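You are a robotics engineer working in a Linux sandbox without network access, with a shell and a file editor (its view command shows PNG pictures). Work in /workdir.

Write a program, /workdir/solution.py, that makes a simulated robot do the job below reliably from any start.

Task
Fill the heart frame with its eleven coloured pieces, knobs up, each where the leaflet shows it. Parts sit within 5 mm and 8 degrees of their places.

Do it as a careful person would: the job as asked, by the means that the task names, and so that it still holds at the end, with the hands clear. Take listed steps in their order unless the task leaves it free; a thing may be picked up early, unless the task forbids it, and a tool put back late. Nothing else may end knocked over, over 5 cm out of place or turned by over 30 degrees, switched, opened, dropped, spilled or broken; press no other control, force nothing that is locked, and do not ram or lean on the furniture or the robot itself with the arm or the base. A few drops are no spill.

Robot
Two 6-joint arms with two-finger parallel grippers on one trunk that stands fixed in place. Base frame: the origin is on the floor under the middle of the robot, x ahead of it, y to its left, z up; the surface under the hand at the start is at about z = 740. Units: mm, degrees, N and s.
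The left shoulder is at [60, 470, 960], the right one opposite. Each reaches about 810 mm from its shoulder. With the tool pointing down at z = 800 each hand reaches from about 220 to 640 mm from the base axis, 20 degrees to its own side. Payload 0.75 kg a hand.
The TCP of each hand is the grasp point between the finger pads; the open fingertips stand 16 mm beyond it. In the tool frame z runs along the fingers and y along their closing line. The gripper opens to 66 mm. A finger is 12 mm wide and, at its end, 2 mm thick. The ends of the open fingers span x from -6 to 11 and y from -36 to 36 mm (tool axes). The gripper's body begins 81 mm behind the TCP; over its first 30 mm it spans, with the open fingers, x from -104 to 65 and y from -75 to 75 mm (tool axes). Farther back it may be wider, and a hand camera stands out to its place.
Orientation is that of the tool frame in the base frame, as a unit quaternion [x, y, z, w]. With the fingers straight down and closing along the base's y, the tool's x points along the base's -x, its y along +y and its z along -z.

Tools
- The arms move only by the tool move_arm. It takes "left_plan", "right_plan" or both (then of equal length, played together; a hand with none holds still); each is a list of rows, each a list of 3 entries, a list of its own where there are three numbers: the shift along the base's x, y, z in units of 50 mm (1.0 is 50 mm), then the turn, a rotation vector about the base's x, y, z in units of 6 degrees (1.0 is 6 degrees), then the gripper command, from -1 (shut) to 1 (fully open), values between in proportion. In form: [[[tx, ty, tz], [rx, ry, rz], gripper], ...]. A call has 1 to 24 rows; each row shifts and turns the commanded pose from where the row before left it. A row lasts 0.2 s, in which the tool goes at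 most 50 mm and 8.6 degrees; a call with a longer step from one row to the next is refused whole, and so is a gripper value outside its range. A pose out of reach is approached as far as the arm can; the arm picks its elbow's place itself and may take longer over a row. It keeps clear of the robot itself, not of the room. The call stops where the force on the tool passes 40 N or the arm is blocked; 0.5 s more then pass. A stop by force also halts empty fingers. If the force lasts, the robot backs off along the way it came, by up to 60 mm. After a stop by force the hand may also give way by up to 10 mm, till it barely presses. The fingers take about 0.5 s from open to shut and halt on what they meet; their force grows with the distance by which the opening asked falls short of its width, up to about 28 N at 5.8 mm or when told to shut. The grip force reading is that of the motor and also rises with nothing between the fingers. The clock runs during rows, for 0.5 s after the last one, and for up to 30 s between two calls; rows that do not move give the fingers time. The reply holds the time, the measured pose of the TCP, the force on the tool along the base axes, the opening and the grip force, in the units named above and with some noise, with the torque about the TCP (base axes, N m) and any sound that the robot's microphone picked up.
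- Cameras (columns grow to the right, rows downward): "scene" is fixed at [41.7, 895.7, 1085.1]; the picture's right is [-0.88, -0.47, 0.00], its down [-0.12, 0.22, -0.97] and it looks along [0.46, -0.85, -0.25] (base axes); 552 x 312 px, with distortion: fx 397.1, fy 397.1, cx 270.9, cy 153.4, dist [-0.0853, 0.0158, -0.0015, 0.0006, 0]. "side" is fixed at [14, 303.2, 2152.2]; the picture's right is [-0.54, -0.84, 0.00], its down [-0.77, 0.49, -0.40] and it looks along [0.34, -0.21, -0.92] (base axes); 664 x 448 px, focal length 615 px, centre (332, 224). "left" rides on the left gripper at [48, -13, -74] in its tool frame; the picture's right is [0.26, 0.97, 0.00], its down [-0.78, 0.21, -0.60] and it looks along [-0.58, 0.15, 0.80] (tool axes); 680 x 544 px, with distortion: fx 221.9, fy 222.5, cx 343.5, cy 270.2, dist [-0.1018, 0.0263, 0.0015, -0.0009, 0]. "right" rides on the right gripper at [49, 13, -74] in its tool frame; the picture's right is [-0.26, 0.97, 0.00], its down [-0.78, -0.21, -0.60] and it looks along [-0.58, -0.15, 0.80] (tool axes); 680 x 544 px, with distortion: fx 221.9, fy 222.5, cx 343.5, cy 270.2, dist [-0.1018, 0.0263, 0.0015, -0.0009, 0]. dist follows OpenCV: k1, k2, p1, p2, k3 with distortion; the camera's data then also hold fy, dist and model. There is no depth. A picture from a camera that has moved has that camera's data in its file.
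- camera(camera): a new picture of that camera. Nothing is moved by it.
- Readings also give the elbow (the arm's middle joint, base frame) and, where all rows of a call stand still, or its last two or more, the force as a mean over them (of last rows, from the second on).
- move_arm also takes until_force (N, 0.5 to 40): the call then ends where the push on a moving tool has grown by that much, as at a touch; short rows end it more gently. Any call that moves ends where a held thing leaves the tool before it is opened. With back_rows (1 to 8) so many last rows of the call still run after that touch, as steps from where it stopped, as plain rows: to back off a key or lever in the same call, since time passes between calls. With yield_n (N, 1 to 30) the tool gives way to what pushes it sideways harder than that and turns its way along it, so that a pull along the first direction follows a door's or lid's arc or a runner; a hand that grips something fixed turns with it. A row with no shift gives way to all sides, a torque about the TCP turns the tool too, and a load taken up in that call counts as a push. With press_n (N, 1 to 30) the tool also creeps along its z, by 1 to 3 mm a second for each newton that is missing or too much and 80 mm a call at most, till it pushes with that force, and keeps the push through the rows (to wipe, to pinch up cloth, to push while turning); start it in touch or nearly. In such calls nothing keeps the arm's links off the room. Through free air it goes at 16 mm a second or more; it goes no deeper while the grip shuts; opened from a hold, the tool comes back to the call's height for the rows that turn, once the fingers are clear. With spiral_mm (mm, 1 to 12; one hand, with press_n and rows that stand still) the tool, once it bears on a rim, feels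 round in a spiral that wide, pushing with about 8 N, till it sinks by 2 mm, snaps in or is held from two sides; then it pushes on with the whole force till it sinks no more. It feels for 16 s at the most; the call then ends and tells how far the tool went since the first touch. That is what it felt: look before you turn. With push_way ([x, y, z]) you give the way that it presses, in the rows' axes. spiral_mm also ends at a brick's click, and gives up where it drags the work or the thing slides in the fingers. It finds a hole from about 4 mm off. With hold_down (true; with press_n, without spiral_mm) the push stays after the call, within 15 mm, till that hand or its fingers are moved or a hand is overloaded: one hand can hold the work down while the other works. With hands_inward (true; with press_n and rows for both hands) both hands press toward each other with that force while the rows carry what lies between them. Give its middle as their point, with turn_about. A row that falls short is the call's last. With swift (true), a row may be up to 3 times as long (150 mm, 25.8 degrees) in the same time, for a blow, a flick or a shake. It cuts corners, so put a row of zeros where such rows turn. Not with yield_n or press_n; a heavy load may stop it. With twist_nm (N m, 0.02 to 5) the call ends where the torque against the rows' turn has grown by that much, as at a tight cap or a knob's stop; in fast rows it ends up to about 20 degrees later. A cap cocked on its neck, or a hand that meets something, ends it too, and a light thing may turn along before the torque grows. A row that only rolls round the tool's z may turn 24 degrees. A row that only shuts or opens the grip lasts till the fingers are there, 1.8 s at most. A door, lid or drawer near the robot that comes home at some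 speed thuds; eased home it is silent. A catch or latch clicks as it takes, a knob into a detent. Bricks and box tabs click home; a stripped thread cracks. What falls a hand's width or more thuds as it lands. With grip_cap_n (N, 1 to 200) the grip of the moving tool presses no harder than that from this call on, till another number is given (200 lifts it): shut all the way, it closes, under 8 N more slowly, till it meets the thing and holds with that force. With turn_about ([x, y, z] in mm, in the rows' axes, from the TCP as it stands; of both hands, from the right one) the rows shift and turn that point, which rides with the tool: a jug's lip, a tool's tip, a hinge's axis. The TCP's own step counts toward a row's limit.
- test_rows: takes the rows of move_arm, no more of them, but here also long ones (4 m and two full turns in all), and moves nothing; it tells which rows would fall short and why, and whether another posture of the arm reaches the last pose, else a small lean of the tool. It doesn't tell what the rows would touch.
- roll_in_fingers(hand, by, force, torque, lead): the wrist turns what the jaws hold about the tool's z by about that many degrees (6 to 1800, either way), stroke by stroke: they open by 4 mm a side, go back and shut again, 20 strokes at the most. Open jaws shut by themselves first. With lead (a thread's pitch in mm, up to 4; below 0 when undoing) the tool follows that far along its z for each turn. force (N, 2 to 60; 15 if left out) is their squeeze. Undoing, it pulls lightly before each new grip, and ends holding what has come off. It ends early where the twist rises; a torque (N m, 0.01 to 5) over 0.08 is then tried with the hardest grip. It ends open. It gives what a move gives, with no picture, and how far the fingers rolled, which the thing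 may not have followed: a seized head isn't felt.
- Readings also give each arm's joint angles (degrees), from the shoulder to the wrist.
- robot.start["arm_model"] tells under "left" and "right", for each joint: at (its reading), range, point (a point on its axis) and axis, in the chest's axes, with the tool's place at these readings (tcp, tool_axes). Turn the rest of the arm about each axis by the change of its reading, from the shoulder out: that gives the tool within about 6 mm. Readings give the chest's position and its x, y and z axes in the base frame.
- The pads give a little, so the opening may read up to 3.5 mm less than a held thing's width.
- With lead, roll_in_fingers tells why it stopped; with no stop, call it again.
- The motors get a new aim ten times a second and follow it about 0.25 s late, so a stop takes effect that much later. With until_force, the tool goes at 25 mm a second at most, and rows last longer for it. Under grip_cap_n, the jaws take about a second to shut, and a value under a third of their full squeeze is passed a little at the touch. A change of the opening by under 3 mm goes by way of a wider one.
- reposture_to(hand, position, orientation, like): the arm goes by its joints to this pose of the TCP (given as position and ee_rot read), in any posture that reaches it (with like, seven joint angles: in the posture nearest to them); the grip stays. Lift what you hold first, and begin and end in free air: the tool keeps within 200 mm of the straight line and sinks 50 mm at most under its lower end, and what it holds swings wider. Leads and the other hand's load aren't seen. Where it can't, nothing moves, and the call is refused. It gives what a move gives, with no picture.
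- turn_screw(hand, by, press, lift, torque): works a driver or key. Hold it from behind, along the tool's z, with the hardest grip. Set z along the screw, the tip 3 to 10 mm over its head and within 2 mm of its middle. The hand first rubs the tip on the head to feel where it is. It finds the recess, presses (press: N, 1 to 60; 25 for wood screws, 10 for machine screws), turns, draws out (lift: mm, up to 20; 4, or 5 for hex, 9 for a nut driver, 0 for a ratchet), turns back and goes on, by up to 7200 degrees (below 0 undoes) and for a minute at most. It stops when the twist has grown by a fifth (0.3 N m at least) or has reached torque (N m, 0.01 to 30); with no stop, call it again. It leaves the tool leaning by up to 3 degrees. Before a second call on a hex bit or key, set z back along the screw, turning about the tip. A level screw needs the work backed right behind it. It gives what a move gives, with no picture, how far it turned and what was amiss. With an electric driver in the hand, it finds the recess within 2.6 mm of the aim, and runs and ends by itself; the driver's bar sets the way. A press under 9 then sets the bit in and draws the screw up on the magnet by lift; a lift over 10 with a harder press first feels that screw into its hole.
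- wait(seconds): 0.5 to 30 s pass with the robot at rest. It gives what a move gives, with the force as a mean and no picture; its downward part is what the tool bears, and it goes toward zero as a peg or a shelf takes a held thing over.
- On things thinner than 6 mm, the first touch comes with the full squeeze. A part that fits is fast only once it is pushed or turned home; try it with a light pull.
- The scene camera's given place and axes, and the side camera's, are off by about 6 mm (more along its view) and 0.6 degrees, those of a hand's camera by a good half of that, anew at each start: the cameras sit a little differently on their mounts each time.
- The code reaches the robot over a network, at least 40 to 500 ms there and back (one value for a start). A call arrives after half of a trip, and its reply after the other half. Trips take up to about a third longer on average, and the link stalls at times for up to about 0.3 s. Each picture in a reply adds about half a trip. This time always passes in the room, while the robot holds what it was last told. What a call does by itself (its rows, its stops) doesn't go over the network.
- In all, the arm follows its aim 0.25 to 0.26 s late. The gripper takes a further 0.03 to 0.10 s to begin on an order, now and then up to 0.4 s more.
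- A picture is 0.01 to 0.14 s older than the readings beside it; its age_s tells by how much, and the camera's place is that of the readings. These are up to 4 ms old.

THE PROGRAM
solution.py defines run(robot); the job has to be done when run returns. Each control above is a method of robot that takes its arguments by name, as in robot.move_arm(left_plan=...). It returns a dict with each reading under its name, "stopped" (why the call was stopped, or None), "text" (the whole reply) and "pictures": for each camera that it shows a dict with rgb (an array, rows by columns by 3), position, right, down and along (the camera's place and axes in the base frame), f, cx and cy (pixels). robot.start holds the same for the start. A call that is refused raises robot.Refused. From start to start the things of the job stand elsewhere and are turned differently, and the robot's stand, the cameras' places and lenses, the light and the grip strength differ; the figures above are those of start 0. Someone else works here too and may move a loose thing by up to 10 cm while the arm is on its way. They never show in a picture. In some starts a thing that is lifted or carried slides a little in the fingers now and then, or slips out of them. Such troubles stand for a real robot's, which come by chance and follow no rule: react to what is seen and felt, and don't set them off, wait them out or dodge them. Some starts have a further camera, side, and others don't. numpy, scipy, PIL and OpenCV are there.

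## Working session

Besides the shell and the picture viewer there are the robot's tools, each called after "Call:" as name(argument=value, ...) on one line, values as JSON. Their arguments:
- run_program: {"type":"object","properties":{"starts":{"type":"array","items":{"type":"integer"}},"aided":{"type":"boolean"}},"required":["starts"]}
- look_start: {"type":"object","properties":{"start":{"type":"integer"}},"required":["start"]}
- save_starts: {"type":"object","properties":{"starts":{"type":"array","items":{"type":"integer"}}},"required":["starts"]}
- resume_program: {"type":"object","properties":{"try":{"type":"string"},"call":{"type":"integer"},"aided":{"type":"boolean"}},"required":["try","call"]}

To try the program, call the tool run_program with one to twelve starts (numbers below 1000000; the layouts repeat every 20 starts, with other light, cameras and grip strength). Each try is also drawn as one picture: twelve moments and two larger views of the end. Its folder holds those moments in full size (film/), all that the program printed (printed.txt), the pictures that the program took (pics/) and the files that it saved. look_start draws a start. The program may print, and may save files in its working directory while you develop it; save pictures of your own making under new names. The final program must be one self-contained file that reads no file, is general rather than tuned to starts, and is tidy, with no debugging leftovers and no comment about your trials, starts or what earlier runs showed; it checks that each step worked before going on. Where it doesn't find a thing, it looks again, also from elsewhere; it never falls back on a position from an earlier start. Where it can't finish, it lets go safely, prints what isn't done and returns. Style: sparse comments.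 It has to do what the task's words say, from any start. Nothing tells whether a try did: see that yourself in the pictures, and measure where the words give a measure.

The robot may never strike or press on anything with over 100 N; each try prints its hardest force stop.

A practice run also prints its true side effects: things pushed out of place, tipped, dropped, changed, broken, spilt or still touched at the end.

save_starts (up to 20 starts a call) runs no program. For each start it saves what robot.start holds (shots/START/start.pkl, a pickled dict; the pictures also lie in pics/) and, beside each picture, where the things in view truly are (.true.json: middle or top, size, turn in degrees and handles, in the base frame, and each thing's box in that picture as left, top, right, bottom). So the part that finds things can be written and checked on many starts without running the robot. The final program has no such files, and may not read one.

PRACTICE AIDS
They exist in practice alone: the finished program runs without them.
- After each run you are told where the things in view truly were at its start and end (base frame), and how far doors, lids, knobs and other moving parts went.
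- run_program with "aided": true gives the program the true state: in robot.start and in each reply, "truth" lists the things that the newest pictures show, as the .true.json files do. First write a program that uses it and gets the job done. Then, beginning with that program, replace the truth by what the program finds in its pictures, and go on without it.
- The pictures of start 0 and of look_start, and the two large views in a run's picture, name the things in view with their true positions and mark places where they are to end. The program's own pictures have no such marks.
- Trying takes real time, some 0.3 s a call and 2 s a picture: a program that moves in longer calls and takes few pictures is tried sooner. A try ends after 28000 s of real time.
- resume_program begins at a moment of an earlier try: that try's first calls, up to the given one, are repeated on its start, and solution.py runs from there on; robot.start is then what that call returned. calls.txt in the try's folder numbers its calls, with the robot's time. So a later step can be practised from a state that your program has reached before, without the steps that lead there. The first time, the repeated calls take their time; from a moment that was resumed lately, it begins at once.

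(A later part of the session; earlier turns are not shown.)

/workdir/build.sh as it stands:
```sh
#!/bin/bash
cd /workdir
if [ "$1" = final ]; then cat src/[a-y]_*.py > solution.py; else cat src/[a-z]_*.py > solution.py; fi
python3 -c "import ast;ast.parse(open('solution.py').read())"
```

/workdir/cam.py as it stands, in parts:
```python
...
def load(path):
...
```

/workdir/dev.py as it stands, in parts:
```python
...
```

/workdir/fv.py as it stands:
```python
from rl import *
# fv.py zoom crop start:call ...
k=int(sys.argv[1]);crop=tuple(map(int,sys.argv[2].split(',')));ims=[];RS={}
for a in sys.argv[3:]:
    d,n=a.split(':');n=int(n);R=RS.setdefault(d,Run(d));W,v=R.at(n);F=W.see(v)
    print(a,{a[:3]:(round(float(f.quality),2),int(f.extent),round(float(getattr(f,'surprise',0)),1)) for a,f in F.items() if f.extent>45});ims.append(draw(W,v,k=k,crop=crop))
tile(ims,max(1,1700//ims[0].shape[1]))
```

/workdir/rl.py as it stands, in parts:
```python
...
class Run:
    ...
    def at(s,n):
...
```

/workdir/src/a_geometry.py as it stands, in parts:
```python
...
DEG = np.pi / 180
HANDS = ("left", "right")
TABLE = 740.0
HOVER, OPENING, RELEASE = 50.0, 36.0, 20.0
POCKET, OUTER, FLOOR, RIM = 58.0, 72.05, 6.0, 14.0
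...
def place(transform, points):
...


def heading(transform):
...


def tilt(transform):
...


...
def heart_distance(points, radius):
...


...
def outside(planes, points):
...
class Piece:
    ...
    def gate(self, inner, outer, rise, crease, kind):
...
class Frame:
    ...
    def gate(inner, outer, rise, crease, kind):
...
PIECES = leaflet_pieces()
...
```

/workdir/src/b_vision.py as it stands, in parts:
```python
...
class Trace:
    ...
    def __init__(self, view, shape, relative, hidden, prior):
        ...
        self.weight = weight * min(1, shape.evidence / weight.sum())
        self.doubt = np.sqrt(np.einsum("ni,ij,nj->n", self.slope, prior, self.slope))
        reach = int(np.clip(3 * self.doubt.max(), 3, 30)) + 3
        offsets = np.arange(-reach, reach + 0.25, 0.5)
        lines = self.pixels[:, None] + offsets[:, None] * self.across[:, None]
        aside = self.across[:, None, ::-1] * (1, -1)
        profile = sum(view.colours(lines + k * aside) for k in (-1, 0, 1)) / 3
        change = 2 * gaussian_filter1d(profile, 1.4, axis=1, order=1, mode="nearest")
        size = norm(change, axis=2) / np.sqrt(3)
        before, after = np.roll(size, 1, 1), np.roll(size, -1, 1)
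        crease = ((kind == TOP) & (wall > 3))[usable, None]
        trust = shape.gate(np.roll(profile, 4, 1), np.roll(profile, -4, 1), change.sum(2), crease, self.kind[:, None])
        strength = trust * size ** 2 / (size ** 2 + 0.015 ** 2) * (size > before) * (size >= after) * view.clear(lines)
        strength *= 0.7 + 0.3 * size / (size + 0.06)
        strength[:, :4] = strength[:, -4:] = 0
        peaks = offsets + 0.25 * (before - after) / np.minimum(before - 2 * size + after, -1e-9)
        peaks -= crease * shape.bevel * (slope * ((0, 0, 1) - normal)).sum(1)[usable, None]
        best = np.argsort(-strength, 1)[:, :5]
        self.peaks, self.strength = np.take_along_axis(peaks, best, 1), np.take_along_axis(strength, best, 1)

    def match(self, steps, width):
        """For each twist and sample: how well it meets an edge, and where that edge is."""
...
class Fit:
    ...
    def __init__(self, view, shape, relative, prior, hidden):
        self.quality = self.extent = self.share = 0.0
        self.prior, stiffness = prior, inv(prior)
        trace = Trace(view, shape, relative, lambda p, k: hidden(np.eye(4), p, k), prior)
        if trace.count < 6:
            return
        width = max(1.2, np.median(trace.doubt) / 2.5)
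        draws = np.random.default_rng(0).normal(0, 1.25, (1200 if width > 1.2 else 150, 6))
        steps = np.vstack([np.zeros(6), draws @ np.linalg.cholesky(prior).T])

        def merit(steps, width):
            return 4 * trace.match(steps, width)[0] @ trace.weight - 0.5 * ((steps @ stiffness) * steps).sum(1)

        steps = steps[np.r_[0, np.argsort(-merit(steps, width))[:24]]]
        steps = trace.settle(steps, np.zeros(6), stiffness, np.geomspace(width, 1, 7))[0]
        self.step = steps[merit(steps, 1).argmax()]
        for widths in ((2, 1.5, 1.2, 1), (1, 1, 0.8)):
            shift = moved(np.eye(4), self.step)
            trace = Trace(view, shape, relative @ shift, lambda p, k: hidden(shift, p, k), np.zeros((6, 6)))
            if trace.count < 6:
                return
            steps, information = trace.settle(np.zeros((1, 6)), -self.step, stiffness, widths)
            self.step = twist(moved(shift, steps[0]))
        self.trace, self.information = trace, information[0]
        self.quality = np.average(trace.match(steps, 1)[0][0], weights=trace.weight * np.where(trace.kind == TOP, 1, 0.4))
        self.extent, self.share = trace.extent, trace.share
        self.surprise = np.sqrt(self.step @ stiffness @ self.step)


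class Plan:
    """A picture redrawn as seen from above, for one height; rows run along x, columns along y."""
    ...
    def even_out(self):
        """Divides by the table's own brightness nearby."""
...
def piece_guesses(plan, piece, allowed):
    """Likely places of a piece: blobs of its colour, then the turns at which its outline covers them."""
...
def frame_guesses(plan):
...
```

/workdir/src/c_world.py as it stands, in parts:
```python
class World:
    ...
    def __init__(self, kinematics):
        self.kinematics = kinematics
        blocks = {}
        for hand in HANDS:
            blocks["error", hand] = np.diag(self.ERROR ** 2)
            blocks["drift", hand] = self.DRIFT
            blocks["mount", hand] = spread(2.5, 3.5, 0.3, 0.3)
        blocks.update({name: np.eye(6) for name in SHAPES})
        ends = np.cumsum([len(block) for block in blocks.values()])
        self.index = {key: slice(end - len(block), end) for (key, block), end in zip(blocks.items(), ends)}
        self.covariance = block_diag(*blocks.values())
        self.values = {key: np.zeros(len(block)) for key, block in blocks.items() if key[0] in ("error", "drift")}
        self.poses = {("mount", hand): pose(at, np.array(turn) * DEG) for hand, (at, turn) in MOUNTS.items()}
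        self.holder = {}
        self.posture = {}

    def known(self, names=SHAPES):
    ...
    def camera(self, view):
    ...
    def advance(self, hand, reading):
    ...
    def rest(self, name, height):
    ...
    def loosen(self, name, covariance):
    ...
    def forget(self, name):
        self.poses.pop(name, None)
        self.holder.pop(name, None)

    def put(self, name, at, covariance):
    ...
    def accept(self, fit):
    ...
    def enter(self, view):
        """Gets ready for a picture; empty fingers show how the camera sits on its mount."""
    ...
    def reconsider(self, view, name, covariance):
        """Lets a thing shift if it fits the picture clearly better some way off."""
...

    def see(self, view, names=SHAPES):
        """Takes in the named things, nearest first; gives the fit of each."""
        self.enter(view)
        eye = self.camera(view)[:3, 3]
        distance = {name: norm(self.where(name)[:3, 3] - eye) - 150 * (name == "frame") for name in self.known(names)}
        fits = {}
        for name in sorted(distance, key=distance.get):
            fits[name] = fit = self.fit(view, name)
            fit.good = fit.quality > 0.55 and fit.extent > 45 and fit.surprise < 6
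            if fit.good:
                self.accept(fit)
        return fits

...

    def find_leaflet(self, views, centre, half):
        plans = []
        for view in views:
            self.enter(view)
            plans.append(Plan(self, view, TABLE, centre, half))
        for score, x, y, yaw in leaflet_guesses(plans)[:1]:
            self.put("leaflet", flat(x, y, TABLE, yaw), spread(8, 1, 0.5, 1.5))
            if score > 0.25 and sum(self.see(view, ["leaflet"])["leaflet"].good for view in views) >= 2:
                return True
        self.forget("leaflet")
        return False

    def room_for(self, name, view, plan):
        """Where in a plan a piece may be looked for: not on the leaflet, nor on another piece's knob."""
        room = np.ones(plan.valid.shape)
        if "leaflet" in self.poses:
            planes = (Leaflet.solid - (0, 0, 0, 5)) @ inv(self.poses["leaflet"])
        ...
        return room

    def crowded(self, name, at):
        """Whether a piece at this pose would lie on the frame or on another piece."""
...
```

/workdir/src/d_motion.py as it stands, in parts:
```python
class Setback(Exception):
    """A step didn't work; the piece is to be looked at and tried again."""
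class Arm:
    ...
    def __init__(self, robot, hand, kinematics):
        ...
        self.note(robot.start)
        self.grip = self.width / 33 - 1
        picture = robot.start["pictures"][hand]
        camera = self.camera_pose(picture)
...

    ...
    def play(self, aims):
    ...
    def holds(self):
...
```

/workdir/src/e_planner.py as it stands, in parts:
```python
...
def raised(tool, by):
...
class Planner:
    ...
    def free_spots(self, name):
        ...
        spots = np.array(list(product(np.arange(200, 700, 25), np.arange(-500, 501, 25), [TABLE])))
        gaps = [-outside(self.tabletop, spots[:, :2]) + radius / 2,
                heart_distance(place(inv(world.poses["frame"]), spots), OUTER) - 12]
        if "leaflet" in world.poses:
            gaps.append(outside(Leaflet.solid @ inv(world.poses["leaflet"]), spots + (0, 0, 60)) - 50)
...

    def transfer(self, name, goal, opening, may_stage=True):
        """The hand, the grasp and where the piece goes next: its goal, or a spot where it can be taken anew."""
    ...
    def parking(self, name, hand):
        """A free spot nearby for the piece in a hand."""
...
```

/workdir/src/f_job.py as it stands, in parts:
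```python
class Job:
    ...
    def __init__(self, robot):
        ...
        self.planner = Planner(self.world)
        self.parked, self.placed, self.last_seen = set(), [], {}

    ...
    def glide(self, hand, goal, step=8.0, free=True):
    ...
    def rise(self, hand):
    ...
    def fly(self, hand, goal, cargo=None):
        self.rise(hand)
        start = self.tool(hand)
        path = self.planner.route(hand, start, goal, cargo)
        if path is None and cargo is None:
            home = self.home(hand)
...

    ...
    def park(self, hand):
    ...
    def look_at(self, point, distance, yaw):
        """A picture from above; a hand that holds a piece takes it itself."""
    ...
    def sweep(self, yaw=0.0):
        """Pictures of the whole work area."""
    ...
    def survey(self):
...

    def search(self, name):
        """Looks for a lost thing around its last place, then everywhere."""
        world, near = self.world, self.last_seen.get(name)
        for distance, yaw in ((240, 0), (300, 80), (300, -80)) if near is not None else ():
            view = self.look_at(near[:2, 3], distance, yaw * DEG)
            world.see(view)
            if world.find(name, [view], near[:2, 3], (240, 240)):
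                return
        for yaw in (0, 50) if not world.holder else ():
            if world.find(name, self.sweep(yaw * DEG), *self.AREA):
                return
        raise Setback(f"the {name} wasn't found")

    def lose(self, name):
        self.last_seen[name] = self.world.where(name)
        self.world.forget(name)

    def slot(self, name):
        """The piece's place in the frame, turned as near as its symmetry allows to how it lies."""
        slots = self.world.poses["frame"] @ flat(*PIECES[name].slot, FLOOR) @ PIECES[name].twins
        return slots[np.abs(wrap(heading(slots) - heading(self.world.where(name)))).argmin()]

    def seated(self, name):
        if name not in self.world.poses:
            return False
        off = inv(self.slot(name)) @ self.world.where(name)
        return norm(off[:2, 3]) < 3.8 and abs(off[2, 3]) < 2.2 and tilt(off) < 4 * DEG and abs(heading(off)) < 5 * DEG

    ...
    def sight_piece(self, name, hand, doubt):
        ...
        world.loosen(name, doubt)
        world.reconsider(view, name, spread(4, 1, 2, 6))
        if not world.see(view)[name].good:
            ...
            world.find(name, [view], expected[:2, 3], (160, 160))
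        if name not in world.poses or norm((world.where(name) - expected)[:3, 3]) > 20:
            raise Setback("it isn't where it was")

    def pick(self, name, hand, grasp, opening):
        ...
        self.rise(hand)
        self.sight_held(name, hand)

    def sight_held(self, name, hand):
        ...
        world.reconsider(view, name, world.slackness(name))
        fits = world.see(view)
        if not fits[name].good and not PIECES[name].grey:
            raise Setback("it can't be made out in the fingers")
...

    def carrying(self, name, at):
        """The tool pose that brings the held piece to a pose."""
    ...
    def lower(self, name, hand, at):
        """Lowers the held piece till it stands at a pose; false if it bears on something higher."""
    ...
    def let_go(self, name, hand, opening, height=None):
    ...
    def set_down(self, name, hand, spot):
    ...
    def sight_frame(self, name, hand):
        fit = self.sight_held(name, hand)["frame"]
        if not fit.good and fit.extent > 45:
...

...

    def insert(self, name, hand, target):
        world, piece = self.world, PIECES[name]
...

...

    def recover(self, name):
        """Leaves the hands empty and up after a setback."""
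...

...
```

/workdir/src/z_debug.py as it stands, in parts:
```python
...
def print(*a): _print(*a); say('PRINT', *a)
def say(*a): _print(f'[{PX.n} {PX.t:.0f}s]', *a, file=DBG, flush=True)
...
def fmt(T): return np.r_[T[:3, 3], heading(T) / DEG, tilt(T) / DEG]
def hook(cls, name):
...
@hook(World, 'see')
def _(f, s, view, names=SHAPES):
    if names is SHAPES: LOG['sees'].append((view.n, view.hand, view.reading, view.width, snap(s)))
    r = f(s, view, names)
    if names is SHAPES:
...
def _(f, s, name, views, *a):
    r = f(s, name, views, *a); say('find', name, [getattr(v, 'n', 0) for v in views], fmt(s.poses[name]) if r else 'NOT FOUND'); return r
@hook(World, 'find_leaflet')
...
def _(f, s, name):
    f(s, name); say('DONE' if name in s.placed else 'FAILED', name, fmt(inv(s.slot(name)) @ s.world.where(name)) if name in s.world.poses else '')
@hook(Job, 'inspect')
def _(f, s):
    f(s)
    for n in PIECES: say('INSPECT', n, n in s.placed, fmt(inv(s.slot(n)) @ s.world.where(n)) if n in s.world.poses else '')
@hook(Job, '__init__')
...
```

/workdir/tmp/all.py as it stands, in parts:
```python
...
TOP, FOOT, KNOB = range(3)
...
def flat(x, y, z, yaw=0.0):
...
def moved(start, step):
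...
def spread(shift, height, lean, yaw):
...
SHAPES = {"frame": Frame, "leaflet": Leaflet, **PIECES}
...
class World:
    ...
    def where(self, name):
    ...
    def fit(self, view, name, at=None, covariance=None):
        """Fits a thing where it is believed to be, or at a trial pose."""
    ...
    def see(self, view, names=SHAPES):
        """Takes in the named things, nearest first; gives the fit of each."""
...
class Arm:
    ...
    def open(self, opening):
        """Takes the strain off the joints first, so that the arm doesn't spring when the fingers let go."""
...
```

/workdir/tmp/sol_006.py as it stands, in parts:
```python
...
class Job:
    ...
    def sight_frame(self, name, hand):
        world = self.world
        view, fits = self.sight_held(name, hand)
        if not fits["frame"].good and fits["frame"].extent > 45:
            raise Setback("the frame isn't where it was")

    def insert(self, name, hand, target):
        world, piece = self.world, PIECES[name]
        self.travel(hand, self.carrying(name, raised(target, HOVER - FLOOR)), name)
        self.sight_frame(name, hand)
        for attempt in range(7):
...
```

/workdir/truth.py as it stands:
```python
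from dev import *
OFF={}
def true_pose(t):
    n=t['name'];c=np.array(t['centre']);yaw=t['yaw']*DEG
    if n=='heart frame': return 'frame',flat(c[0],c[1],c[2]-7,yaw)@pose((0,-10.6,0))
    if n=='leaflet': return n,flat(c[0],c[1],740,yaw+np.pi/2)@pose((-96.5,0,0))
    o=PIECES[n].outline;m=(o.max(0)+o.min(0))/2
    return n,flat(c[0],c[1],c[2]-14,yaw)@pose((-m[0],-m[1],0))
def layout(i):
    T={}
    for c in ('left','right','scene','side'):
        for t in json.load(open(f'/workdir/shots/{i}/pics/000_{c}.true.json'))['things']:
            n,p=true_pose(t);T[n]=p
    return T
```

View /workdir/tmp/a.png

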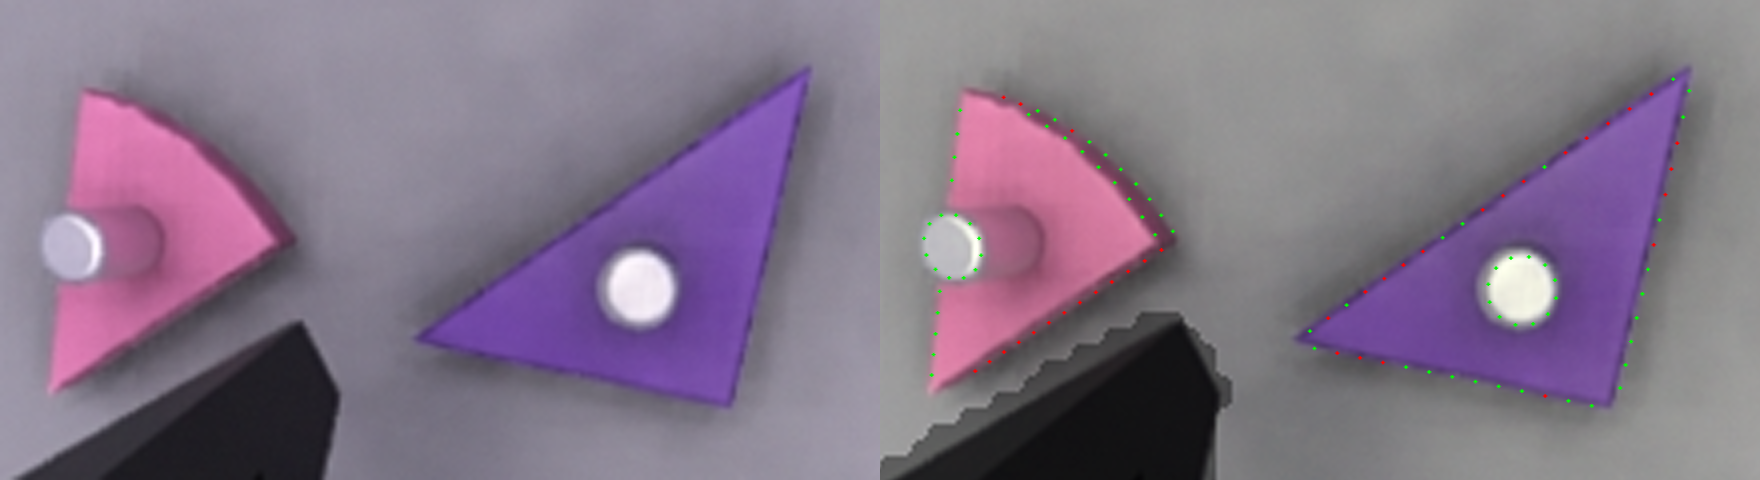

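```bash
cd /workdir && cat > q1.py <<'EOF'
from rl import *
rng=np.random.default_rng(0);rows=[]
def feats(f,name):
    t=f.trace;out=[]
    sh=SHAPES[name];idx=np.flatnonzero(t.usable);crease=(t.kind==TOP)&(t.wall>3)
    for w in (1,1.5,2):
        m=t.match(f.last,w)[0][0]
        out.append(np.average(m,weights=t.weight*np.where(t.kind==TOP,1,.4)))
        out.append(np.average(m,weights=t.weight*np.where(crease|(t.kind==KNOB),.3,1)))
    return out
for d in sys.argv[1:]:
    R=Run(d)
    for n in list(R.sees)[::2]:
        W,v=R.at(n);F=W.see(v)
        for name,f in F.items():
            if f.extent>45 and name!='leaflet':
                rows.append((d,n,name,1,name in W.holder,f.extent,f.share,*feats(f,name)))
                if name not in W.holder:
                    a=rng.uniform(0,7);r=rng.uniform(12,90);at=W.poses[name]@flat(r*np.cos(a),r*np.sin(a),0,rng.normal()*.15)
                    for lab,c in ((0,spread(1.5,.2,.2,2)),(-1,spread(4,1,2,6))):
                        g=W.fit(v,name,at,c)
                        if g.extent>45 and norm((moved(at,g.step)-W.poses[name])[:3,3])>6: rows.append((d,n,name,lab,False,g.extent,g.share,*feats(g,name)))
pickle.dump(rows,open('tmp/q.pkl','wb'))
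EOF
sed -i 's/self.trace, self.information = trace, information\[0\]/self.trace, self.information, self.last = trace, information[0], steps/' src/b_vision.py
time python3 q1.py 21 22 23
cat > q2.py <<'EOF'
import pickle,numpy as np
np.set_printoptions(precision=2,suppress=True,linewidth=200)
rows=pickle.load(open('tmp/q.pkl','rb'))
for cls in ('frame','white','black','col'):
    for lab,held,ps in ((1,False,(1,10)),(1,True,(1,10)),(0,False,(90,99)),(-1,False,(90,99))):
        X=np.array([r[7:] for r in rows if r[3]==lab and r[4]==held and r[5]>90 and (r[2].startswith(cls) or cls=='col' and r[2][:3] not in('fra','whi','bla'))])
        if len(X): print(cls,lab,held,len(X),*[np.percentile(X,p,axis=0) for p in ps])
EOF
python3 q2.py
```

```text
frame 1 False 122 [0.56 0.45 0.57 0.47 0.58 0.48] [0.7  0.69 0.73 0.71 0.73 0.72]
frame 0 False 117 [0.31 0.33 0.37 0.35 0.4  0.39] [0.57 0.48 0.64 0.53 0.67 0.58]
frame -1 False 112 [0.44 0.42 0.45 0.43 0.48 0.47] [0.61 0.56 0.67 0.63 0.7  0.68]
white 1 False 39 [0.53 0.6  0.56 0.63 0.59 0.66] [0.77 0.73 0.8  0.78 0.81 0.79]
white 1 True 8 [0.65 0.63 0.69 0.67 0.7  0.68] [0.68 0.67 0.7  0.69 0.71 0.7 ]
white 0 False 31 [0.41 0.41 0.43 0.46 0.47 0.5 ] [0.48 0.49 0.54 0.51 0.57 0.55]
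white -1 False 26 [0.44 0.47 0.47 0.49 0.49 0.52] [0.48 0.53 0.52 0.57 0.56 0.61]
black 1 False 48 [0.52 0.48 0.59 0.55 0.62 0.59] [0.59 0.59 0.66 0.65 0.7  0.69]
black 1 True 7 [0.53 0.55 0.6  0.62 0.64 0.67] [0.63 0.71 0.68 0.75 0.7  0.77]
black 0 False 37 [0.19 0.21 0.21 0.23 0.23 0.26] [0.29 0.38 0.31 0.4  0.32 0.41]
black -1 False 33 [0.22 0.23 0.25 0.27 0.27 0.28] [0.5  0.5  0.54 0.55 0.58 0.58]
col 1 False 466 [0.45 0.46 0.49 0.5  0.51 0.52] [0.71 0.69 0.76 0.73 0.78 0.76]
col 1 True 72 [0.52 0.68 0.58 0.73 0.62 0.75] [0.65 0.74 0.71 0.8  0.74 0.82]
col 0 False 333 [0.18 0.19 0.21 0.21 0.22 0.23] [0.48 0.49 0.51 0.51 0.52 0.51]
col -1 False 314 [0.3  0.28 0.32 0.3  0.33 0.31] [0.51 0.57 0.52 0.59 0.53 0.6 ]
real	0m56.758s
user	1m19.274s
sys	0m0.285s
```

```bash
cd /workdir && python3 - <<'EOF'
def sub(f,a,b):
    s=open(f).read(); assert s.count(a)==1,(f,a,s.count(a)); open(f,'w').write(s.replace(a,b))
def between(f,a,b,new):
    s=open(f).read(); i=s.index(a); j=s.index(b,i) if b else len(s); open(f,'w').write(s[:i]+new+s[j:])
G,V,W,M,P,J,Z=['src/'+n for n in 'a_geometry.py b_vision.py c_world.py d_motion.py e_planner.py f_job.py z_debug.py'.split()]
sub(V,"self.trace, self.information, self.last = trace, information[0], steps","self.trace, self.information = trace, information[0]")
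sub(V,"""        self.quality = np.average(trace.match(steps, 1)[0][0], weights=trace.weight * np.where(trace.kind == TOP, 1, 0.4))
""","""        self.quality = np.average(trace.match(steps, 1.5)[0][0], weights=trace.weight * np.where(trace.faint, 0.3, 1))
""")
sub(V,"""        trust = shape.gate(""","""        self.faint = crease[:, 0] | (self.kind == KNOB)
        trust = shape.gate(""")
sub(M,"        self.grip = self.width / 33 - 1\n","        self.grip = 1\n")

sub(W,"""        self.holder = {}
        self.posture = {}
""","""        self.holder, self.posture, self.last_seen = {}, {}, {}
""")
sub(W,"""        self.poses.pop(name, None)
        self.holder.pop(name, None)
""","""        if name in self.poses:
            self.last_seen[name] = self.where(name)
            del self.poses[name]
            self.holder.pop(name, None)
""")
between(W,"    def see(self","    def find_leaflet",'''    def see(self, view, names=SHAPES, focus=None):
        """Takes in the named things, nearest first, and gives the fit of each; less is asked of the one in focus."""
        self.enter(view)
        eye = self.camera(view)[:3, 3]
        distance = {name: norm(self.where(name)[:3, 3] - eye) - 150 * (name == "frame") for name in self.known(names)}
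        fits = {}
        for name in sorted(distance, key=distance.get):
            fits[name] = fit = self.fit(view, name)
            fit.good = fit.quality > (0.42 if name == focus else 0.57) and fit.extent > 45 and fit.surprise < 6
            if fit.good:
                self.accept(fit)
        return fits

    def trials(self, view, name, centre, half):
        """Poses at which a picture may show a thing, each with its score and its uncertainty."""
        plan = Plan(self, view, TABLE + SHAPES[name].face, centre, half)
        if not plan.valid.any():
            return
        if name == "frame":
            guesses = frame_guesses(plan)
        else:
            plan.even_out()
            guesses = piece_guesses(plan, PIECES[name], self.room_for(view, plan))
        eye = self.camera(view)[:3, 3]
        for score, x, y, yaw in guesses:
            at = flat(x, y, TABLE, yaw)
            if name in PIECES and self.crowded(name, at):
                at[:3, 3] += 8 * (eye - at[:3, 3]) / (eye[2] - TABLE)
                yield score, at, spread(4, 6, 7, 5)
            else:
                yield score, at, spread(4, 0.2, 0.2, 5)

    def find(self, name, views, centre, half, least=0.57):
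        """Searches pictures for a thing around a place; true if it was found with at least that quality."""
        knobs = [self.where(other)[:3, 3] for other in self.known(PIECES) if other != name and name in PIECES]
        finds = []
        for view in views:
            self.enter(view)
            for score, at, doubt in self.trials(view, name, centre, half):
                fit = self.fit(view, name, at, doubt)
                if fit.quality > least and fit.share > 0.45 and all(norm(at[:3, 3] - knob) > 12 for knob in knobs):
                    merit = fit.quality * min(1, fit.share / 0.8) * min(1, fit.extent / 100) + 0.3 * score
                    finds.append((merit, view, moved(at, fit.step), doubt))
        if not finds:
            return False
        _, view, at, doubt = max(finds, key=lambda find: find[0])
        self.put(name, at, doubt + spread(10, 0, 0, 5))
        if doubt[2, 2] < 1:
            self.loosen(name, spread(0, 30, 30, 0))
            self.rest(name, TABLE)
        self.see(view, [name], name)
        return True

    def confirm(self, view, name):
        """Follows a piece that fits clearly better elsewhere, and forgets one that doesn't fit at all."""
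        self.enter(view)
        quality = self.fit(view, name).quality
        if quality < 0.72 and not self.find(name, [view], self.poses[name][:2, 3], (160, 160), max(0.57, quality + 0.15)):
            self.reconsider(view, name, spread(4, 3, 4, 6))
        if not self.see(view, focus=name)[name].good:
            self.forget(name)

''')
sub(W,'''    def room_for(self, name, view, plan):
        """Where in a plan a piece may be looked for: not on the leaflet, nor on another piece's knob."""''','''    def room_for(self, view, plan):
        """Where in a plan a piece may be looked for: not among the leaflet's drawings."""''')
sub(P,"""        gaps = [-outside(self.tabletop, spots[:, :2]) + radius / 2,
                heart_distance(place(inv(world.poses["frame"]), spots), OUTER) - 12]
""","""        frame, margin = (world.poses["frame"], 12) if "frame" in world.poses else (world.last_seen["frame"], 100)
        gaps = [-outside(self.tabletop, spots[:, :2]) + radius / 2,
                heart_distance(place(inv(frame), spots), OUTER) - margin]
""")

sub(J,"self.parked, self.placed, self.last_seen = set(), [], {}","self.parked, self.placed = set(), []")
between(J,"    def search(self","    def slot(self",'''    def search(self, name):
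        """Looks for a lost thing around its last place, then everywhere."""
        world, near = self.world, self.world.last_seen.get(name)
        for distance, yaw in ((240, 0), (300, 80), (300, -80)) if near is not None else ():
            view = self.look_at(near[:2, 3], distance, yaw * DEG)
            world.see(view)
            if world.find(name, [view], near[:2, 3], (240, 240)):
                return
        for yaw in (0, 50) if not world.holder else ():
            if world.find(name, self.sweep(yaw * DEG), *self.AREA):
                return
        raise Setback(f"the {name} wasn't found")

    def follow_frame(self):
        """Finds a frame that has been moved; the pieces in it are expected to have gone along."""
        world = self.world
        before = world.last_seen["frame"]
        self.search("frame")
        for name in world.known(self.placed):
            world.put(name, world.poses["frame"] @ inv(before) @ world.poses[name], spread(3, 0.5, 0.3, 2))

''')
sub(J,"norm(off[:2, 3]) < 3.8 and abs(off[2, 3]) < 2.2 and tilt(off) < 4 * DEG and abs(heading(off)) < 5 * DEG",
"norm(off[:2, 3]) < 4 and abs(off[2, 3]) < 2.5 and tilt(off) < 4 * DEG and abs(heading(off)) < 5 * DEG")
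between(J,"        world.reconsider(view, name, spread(4, 1, 2, 6))","        if name not in world.poses or norm((world.where","        world.confirm(view, name)\n")
sub(J,"""        self.rise(hand)
        self.sight_held(name, hand)

    def sight_held(self, name, hand):""","""        self.rise(hand)
        self.sight_held(name, hand)

    def sight_held(self, name, hand, strict=True):""")
sub(J,"""        fits = world.see(view)
        if not fits[name].good and not PIECES[name].grey:""","""        fits = world.see(view, focus=name)
        if strict and not fits[name].good and not PIECES[name].grey:""")
sub(J,"""        self.sight_held(name, hand)
        self.glide(hand, self.carrying(name, raised(spot, 8)))""","""        self.sight_held(name, hand, strict=False)
        self.glide(hand, self.carrying(name, raised(spot, 8)))""")
sub(J,"""        self.sight_held(name, hand)
        self.let_go(name, hand, RELEASE""","""        self.sight_held(name, hand, strict=False)
        self.let_go(name, hand, RELEASE""")
between(J,"""        fit = self.sight_held(name, hand)["frame"]""","    def insert(self",'''        fits = self.sight_held(name, hand)
        shown = [fits[other] for other in self.world.known(["frame", *self.placed]) if fits[other].extent > 45]
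        if sum((fit.quality - 0.55) * fit.extent for fit in shown) < 0:
            self.world.forget("frame")
            self.follow_frame()
            raise Setback("the frame wasn't where it was")

''')
between(J,"    def recover(self","",'''    def unload(self, name, hand, here):
        """Puts a held piece on a free spot or, as a last resort, straight down."""
        world, arm = self.world, self.arms[hand]
        arm.play([arm.aim] * 2)
        world.advance(hand, arm.reading)
        if not arm.holds():
            world.forget(name)
        elif here:
            at = world.where(name)
            self.lower(name, hand, raised(at, TABLE - at[2, 3]))
            self.let_go(name, hand, RELEASE)
        else:
            self.set_down(name, hand, self.planner.parking(name, hand))

    def recover(self):
        """Leaves the hands empty and up after a setback."""
        for attempt in range(5):
            try:
                for name, hand in list(self.world.holder.items()):
                    self.unload(name, hand, attempt > 2)
                for hand, arm in self.arms.items():
                    if arm.grip < -0.9:
                        arm.open(RELEASE)
                    self.rise(hand)
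                return
            except Setback as setback:
                print(f"While recovering: {setback}")

    def fit_in(self, name):
        world = self.world
        for _ in range(8):
            try:
                if "frame" not in world.poses:
                    self.follow_frame()
                if name not in world.poses:
                    self.search(name)
                if not self.seated(name):
                    opening = RELEASE + 4 if world.crowded(name, world.where(name)) else OPENING
                    hand, grasp, target, final = self.planner.transfer(name, self.slot(name), opening)
                    self.pick(name, hand, grasp, opening)
                    if final:
                        self.insert(name, hand, target)
                    else:
                        self.set_down(name, hand, target)
                if self.seated(name):
                    self.placed.append(name)
                    return
            except Setback as setback:
                print(f"{name}: {setback}")
                self.recover()

    def inspect(self):
        """Looks at the frame from two sides; a piece counts as placed if it is seen to be so."""
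        world, confirmed = self.world, set()
        for name in world.known(self.placed):
            world.loosen(name, spread(0.7, 0, 0, 1))
        for yaw in (-50, 50):
            middle = place(world.poses["frame"], np.array([(0, 12, 0)]))[0, :2]
            view = self.look_at(middle, 230, yaw * DEG)
            for name in world.known(self.placed):
                world.reconsider(view, name, spread(3, 4, 5, 4))
            confirmed |= {name for name, fit in world.see(view).items() if fit.quality > 0.5}
        for name in set(self.placed) - confirmed:
            world.forget(name)
        if not confirmed & {"frame", *self.placed}:
            world.forget("frame")
        self.placed = [name for name in PIECES if self.seated(name)]

    def work(self):
        self.survey()
        for _ in range(3):
            for name in PIECES:
                if name not in self.placed:
                    self.fit_in(name)
            self.inspect()
            if len(self.placed) == len(PIECES):
                return

    def finish(self):
        self.recover()
        for hand in HANDS:
            try:
                self.park(hand)
            except Setback as setback:
                print(f"The {hand} hand stays where it is: {setback}")
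        missing = [name for name in PIECES if name not in self.placed]
        print("Not in place: " + ", ".join(missing) if missing else "All eleven pieces are in place.")


def run(robot):
    job = Job(robot)
    try:
        job.work()
    except (Setback, robot.Refused) as setback:
        print(f"Stopped early: {setback}")
    job.finish()
''')
sub(J,"""        if name not in self.world.poses:
            return False
        off =""","""        if name not in self.world.poses or "frame" not in self.world.poses:
            return False
        off =""")
sub(Z,"def _(f, s, view, names=SHAPES):","def _(f, s, view, names=SHAPES, focus=None):")
sub(Z,"r = f(s, view, names)","r = f(s, view, names, focus)")
sub(Z,"[getattr(v, 'n', 0) for v in views], fmt(s.poses[name]) if r","[getattr(v, 'n', 0) for v in views][-1], fmt(s.poses[name]) if r")
sub(Z,"""    for n in PIECES: say('INSPECT', n, n in s.placed, fmt(inv(s.slot(n)) @ s.world.where(n)) if n in s.world.poses else '')""",
"""    say('INSPECT', *[n[:3] + ('' if n in s.placed else '!') + (' %.1f' % norm((inv(s.slot(n)) @ s.world.where(n))[:3, 3]) if n in s.world.poses and 'frame' in s.world.poses else '') for n in PIECES])""")
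sub(Z,"if name in s.world.poses else '')\n@hook(Job, 'inspect')","if name in s.world.poses and 'frame' in s.world.poses else '')\n@hook(Job, 'inspect')")
EOF
grep -n "lose(" src/*.py; ./build.sh; python3 -m pyflakes solution.py 2>/dev/null | head; python3 fv.py 1 0,0,680,544 21:111 22:59 22:311 23:251
cat > dg.sh <<'EOF'
#!/bin/bash
# short digest of debug logs: dg.sh 009
for d in /workdir/runs/$1*; do echo "== $d"; awk '/PLAN/{p=1} p||/NOT FOUND/' $d/debug.txt | grep -e PRINT -e BLOCKED -e LOOSENED -e '!!' -e ' find ' -e INSPECT -e FAILED -e cpu | cut -c1-170; done
EOF
chmod +x dg.sh
```

```text
21:111 {'fra': (0.81, 284, 0.4), 'pur': (0.55, 276, 0.4), 'pin': (0.54, 99, 0.5), 'bro': (0.86, 195, 0.8), 'gre': (0.89, 91, 1.0), 'lea': (0.93, 240, 0.4)}
22:59 {'gre': (0.8, 156, 1.1), 'fra': (0.74, 366, 1.4), 'lea': (0.78, 271, 1.4), 'pin': (0.77, 108, 0.5), 'pur': (0.88, 65, 0.8)}
22:311 {'fra': (0.56, 475, 0.5), 'bla': (0.89, 262, 1.3), 'bro': (0.8, 339, 0.6), 'pur': (0.83, 300, 2.2), 'gre': (0.88, 179, 1.4), 'whi': (0.76, 173, 1.2), 'red': (0.87, 268, 1.2), 'blu': (0.75, 368, 0.3), 'yel': (0.89, 276, 1.1), 'ora': (0.87, 100, 0.4), 'lea': (0.92, 451, 1.7)}
23:251 {'ora': (0.76, 285, 0.9), 'lea': (0.94, 261, 0.5)}
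```

```bash
cd /workdir && cp src/b_vision.py tmp/b_vision.bak && python3 - <<'EOF'
f='src/b_vision.py';s=open(f).read()
s=s.replace("""        size = norm(change, axis=2) / np.sqrt(3)
""","""        crease = ((kind == TOP) & (wall > 3))[usable, None]
        self.faint = crease[:, 0] | (self.kind == KNOB)
        shading = change.mean(2, keepdims=True) * ~self.faint[:, None, None] * (LUM if getattr(shape, 'grey', True) == False else 0)
        size = norm(change - shading, axis=2) / np.sqrt(3)
""")
s=s.replace("""        crease = ((kind == TOP) & (wall > 3))[usable, None]
        self.faint = crease[:, 0] | (self.kind == KNOB)
        trust""","        trust")
open(f,'w').write(s)
EOF
cat > q3.py <<'EOF'
from rl import *
import dev
out={}
for d in sys.argv[1:]:
    R=Run(d)
    for n in list(R.sees)[1::3]:
        W,v=R.at(n);dev.LUM=0;W.see(v)
        for name in W.known(PIECES):
            if PIECES[name].grey: continue
            for l in (0,.4,.7,1):
                dev.LUM=l;f=W.fit(v,name)
                if f.extent>90:
                    t=f.trace;m,p=t.match(np.zeros((1,6)),1.5);k=(m[0]>.3)&~t.faint&(t.kind==TOP);k2=(m[0]>.3)&(t.kind==FOOT)
                    out.setdefault((name[:3],l),[]).append((f.quality,np.mean(p[0][k]) if k.any() else np.nan,np.std(p[0][k]) if k.any() else np.nan,np.mean(p[0][k2]) if k2.any() else np.nan))
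for k in sorted(out):
    X=np.array(out[k]);print(k,len(X),np.percentile(X[:,0],(2,10,50)),np.nanmedian(X[:,1:],0))
EOF
python3 q3.py 21 22 23
```

```text
('blu', 0) 47 [0.5  0.66 0.85] [0.03 0.3  0.07]
('blu', 0.4) 47 [0.51 0.72 0.84] [0.   0.21 0.05]
('blu', 0.7) 47 [0.62 0.73 0.83] [-0.03  0.2   0.01]
('blu', 1) 46 [0.61 0.72 0.82] [-0.06  0.18 -0.25]
('bro', 0) 43 [0.75 0.78 0.86] [0.05 0.26 0.04]
('bro', 0.4) 43 [0.72 0.77 0.84] [0.05 0.25 0.03]
('bro', 0.7) 43 [0.68 0.73 0.79] [ 0.07  0.2  -0.02]
('bro', 1) 42 [0.41 0.53 0.71] [-0.05  0.16 -0.43]
('gre', 0) 53 [0.66 0.74 0.87] [ 0.03  0.17 -0.18]
('gre', 0.4) 53 [0.68 0.76 0.85] [ 0.04  0.18 -0.17]
('gre', 0.7) 53 [0.71 0.75 0.83] [ 0.06  0.17 -0.11]
('gre', 1) 52 [0.5  0.66 0.8 ] [ 0.03  0.18 -0.42]
('ora', 0) 32 [0.72 0.78 0.86] [ 0.    0.26 -0.04]
('ora', 0.4) 32 [0.73 0.77 0.86] [0.03 0.2  0.  ]
('ora', 0.7) 32 [0.7  0.74 0.83] [ 0.04  0.19 -0.03]
('ora', 1) 32 [0.58 0.66 0.8 ] [-0.    0.14 -0.29]
('pin', 0) 28 [0.63 0.71 0.83] [0.04 0.31 0.06]
('pin', 0.4) 28 [0.61 0.65 0.8 ] [0.05 0.29 0.11]
('pin', 0.7) 28 [0.53 0.58 0.76] [0.08 0.22 0.01]
('pin', 1) 28 [0.44 0.51 0.71] [ 0.1   0.15 -0.34]
('pur', 0) 43 [0.7  0.78 0.88] [-0.    0.21  0.04]
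('pur', 0.4) 43 [0.73 0.78 0.86] [ 0.01  0.18 -0.03]
('pur', 0.7) 44 [0.71 0.78 0.82] [ 0.07  0.16 -0.17]
('pur', 1) 44 [0.61 0.68 0.78] [ 0.14  0.19 -0.32]
('red', 0) 56 [0.71 0.83 0.89] [ 0.02  0.23 -0.  ]
('red', 0.4) 56 [0.78 0.82 0.88] [ 0.05  0.22 -0.12]
('red', 0.7) 56 [0.77 0.81 0.86] [ 0.04  0.17 -0.2 ]
('red', 1) 56 [0.73 0.78 0.86] [-0.03  0.17 -0.31]
('tea', 0) 25 [0.76 0.8  0.86] [ 0.08  0.26 -0.06]
('tea', 0.4) 26 [0.74 0.78 0.83] [ 0.07  0.27 -0.07]
('tea', 0.7) 26 [0.64 0.74 0.81] [ 0.09  0.23 -0.13]
('tea', 1) 26 [0.57 0.65 0.77] [ 0.02  0.21 -0.49]
('yel', 0) 36 [0.69 0.82 0.89] [ 0.06  0.19 -0.17]
('yel', 0.4) 35 [0.65 0.83 0.89] [ 0.04  0.17 -0.3 ]
('yel', 0.7) 35 [0.66 0.8  0.88] [ 0.04  0.16 -0.33]
('yel', 1) 34 [0.68 0.75 0.85] [-0.01  0.18 -0.46]
```

```bash
cd /workdir && cp tmp/b_vision.bak src/b_vision.py && ./build.sh
```

```text
(no output)
```

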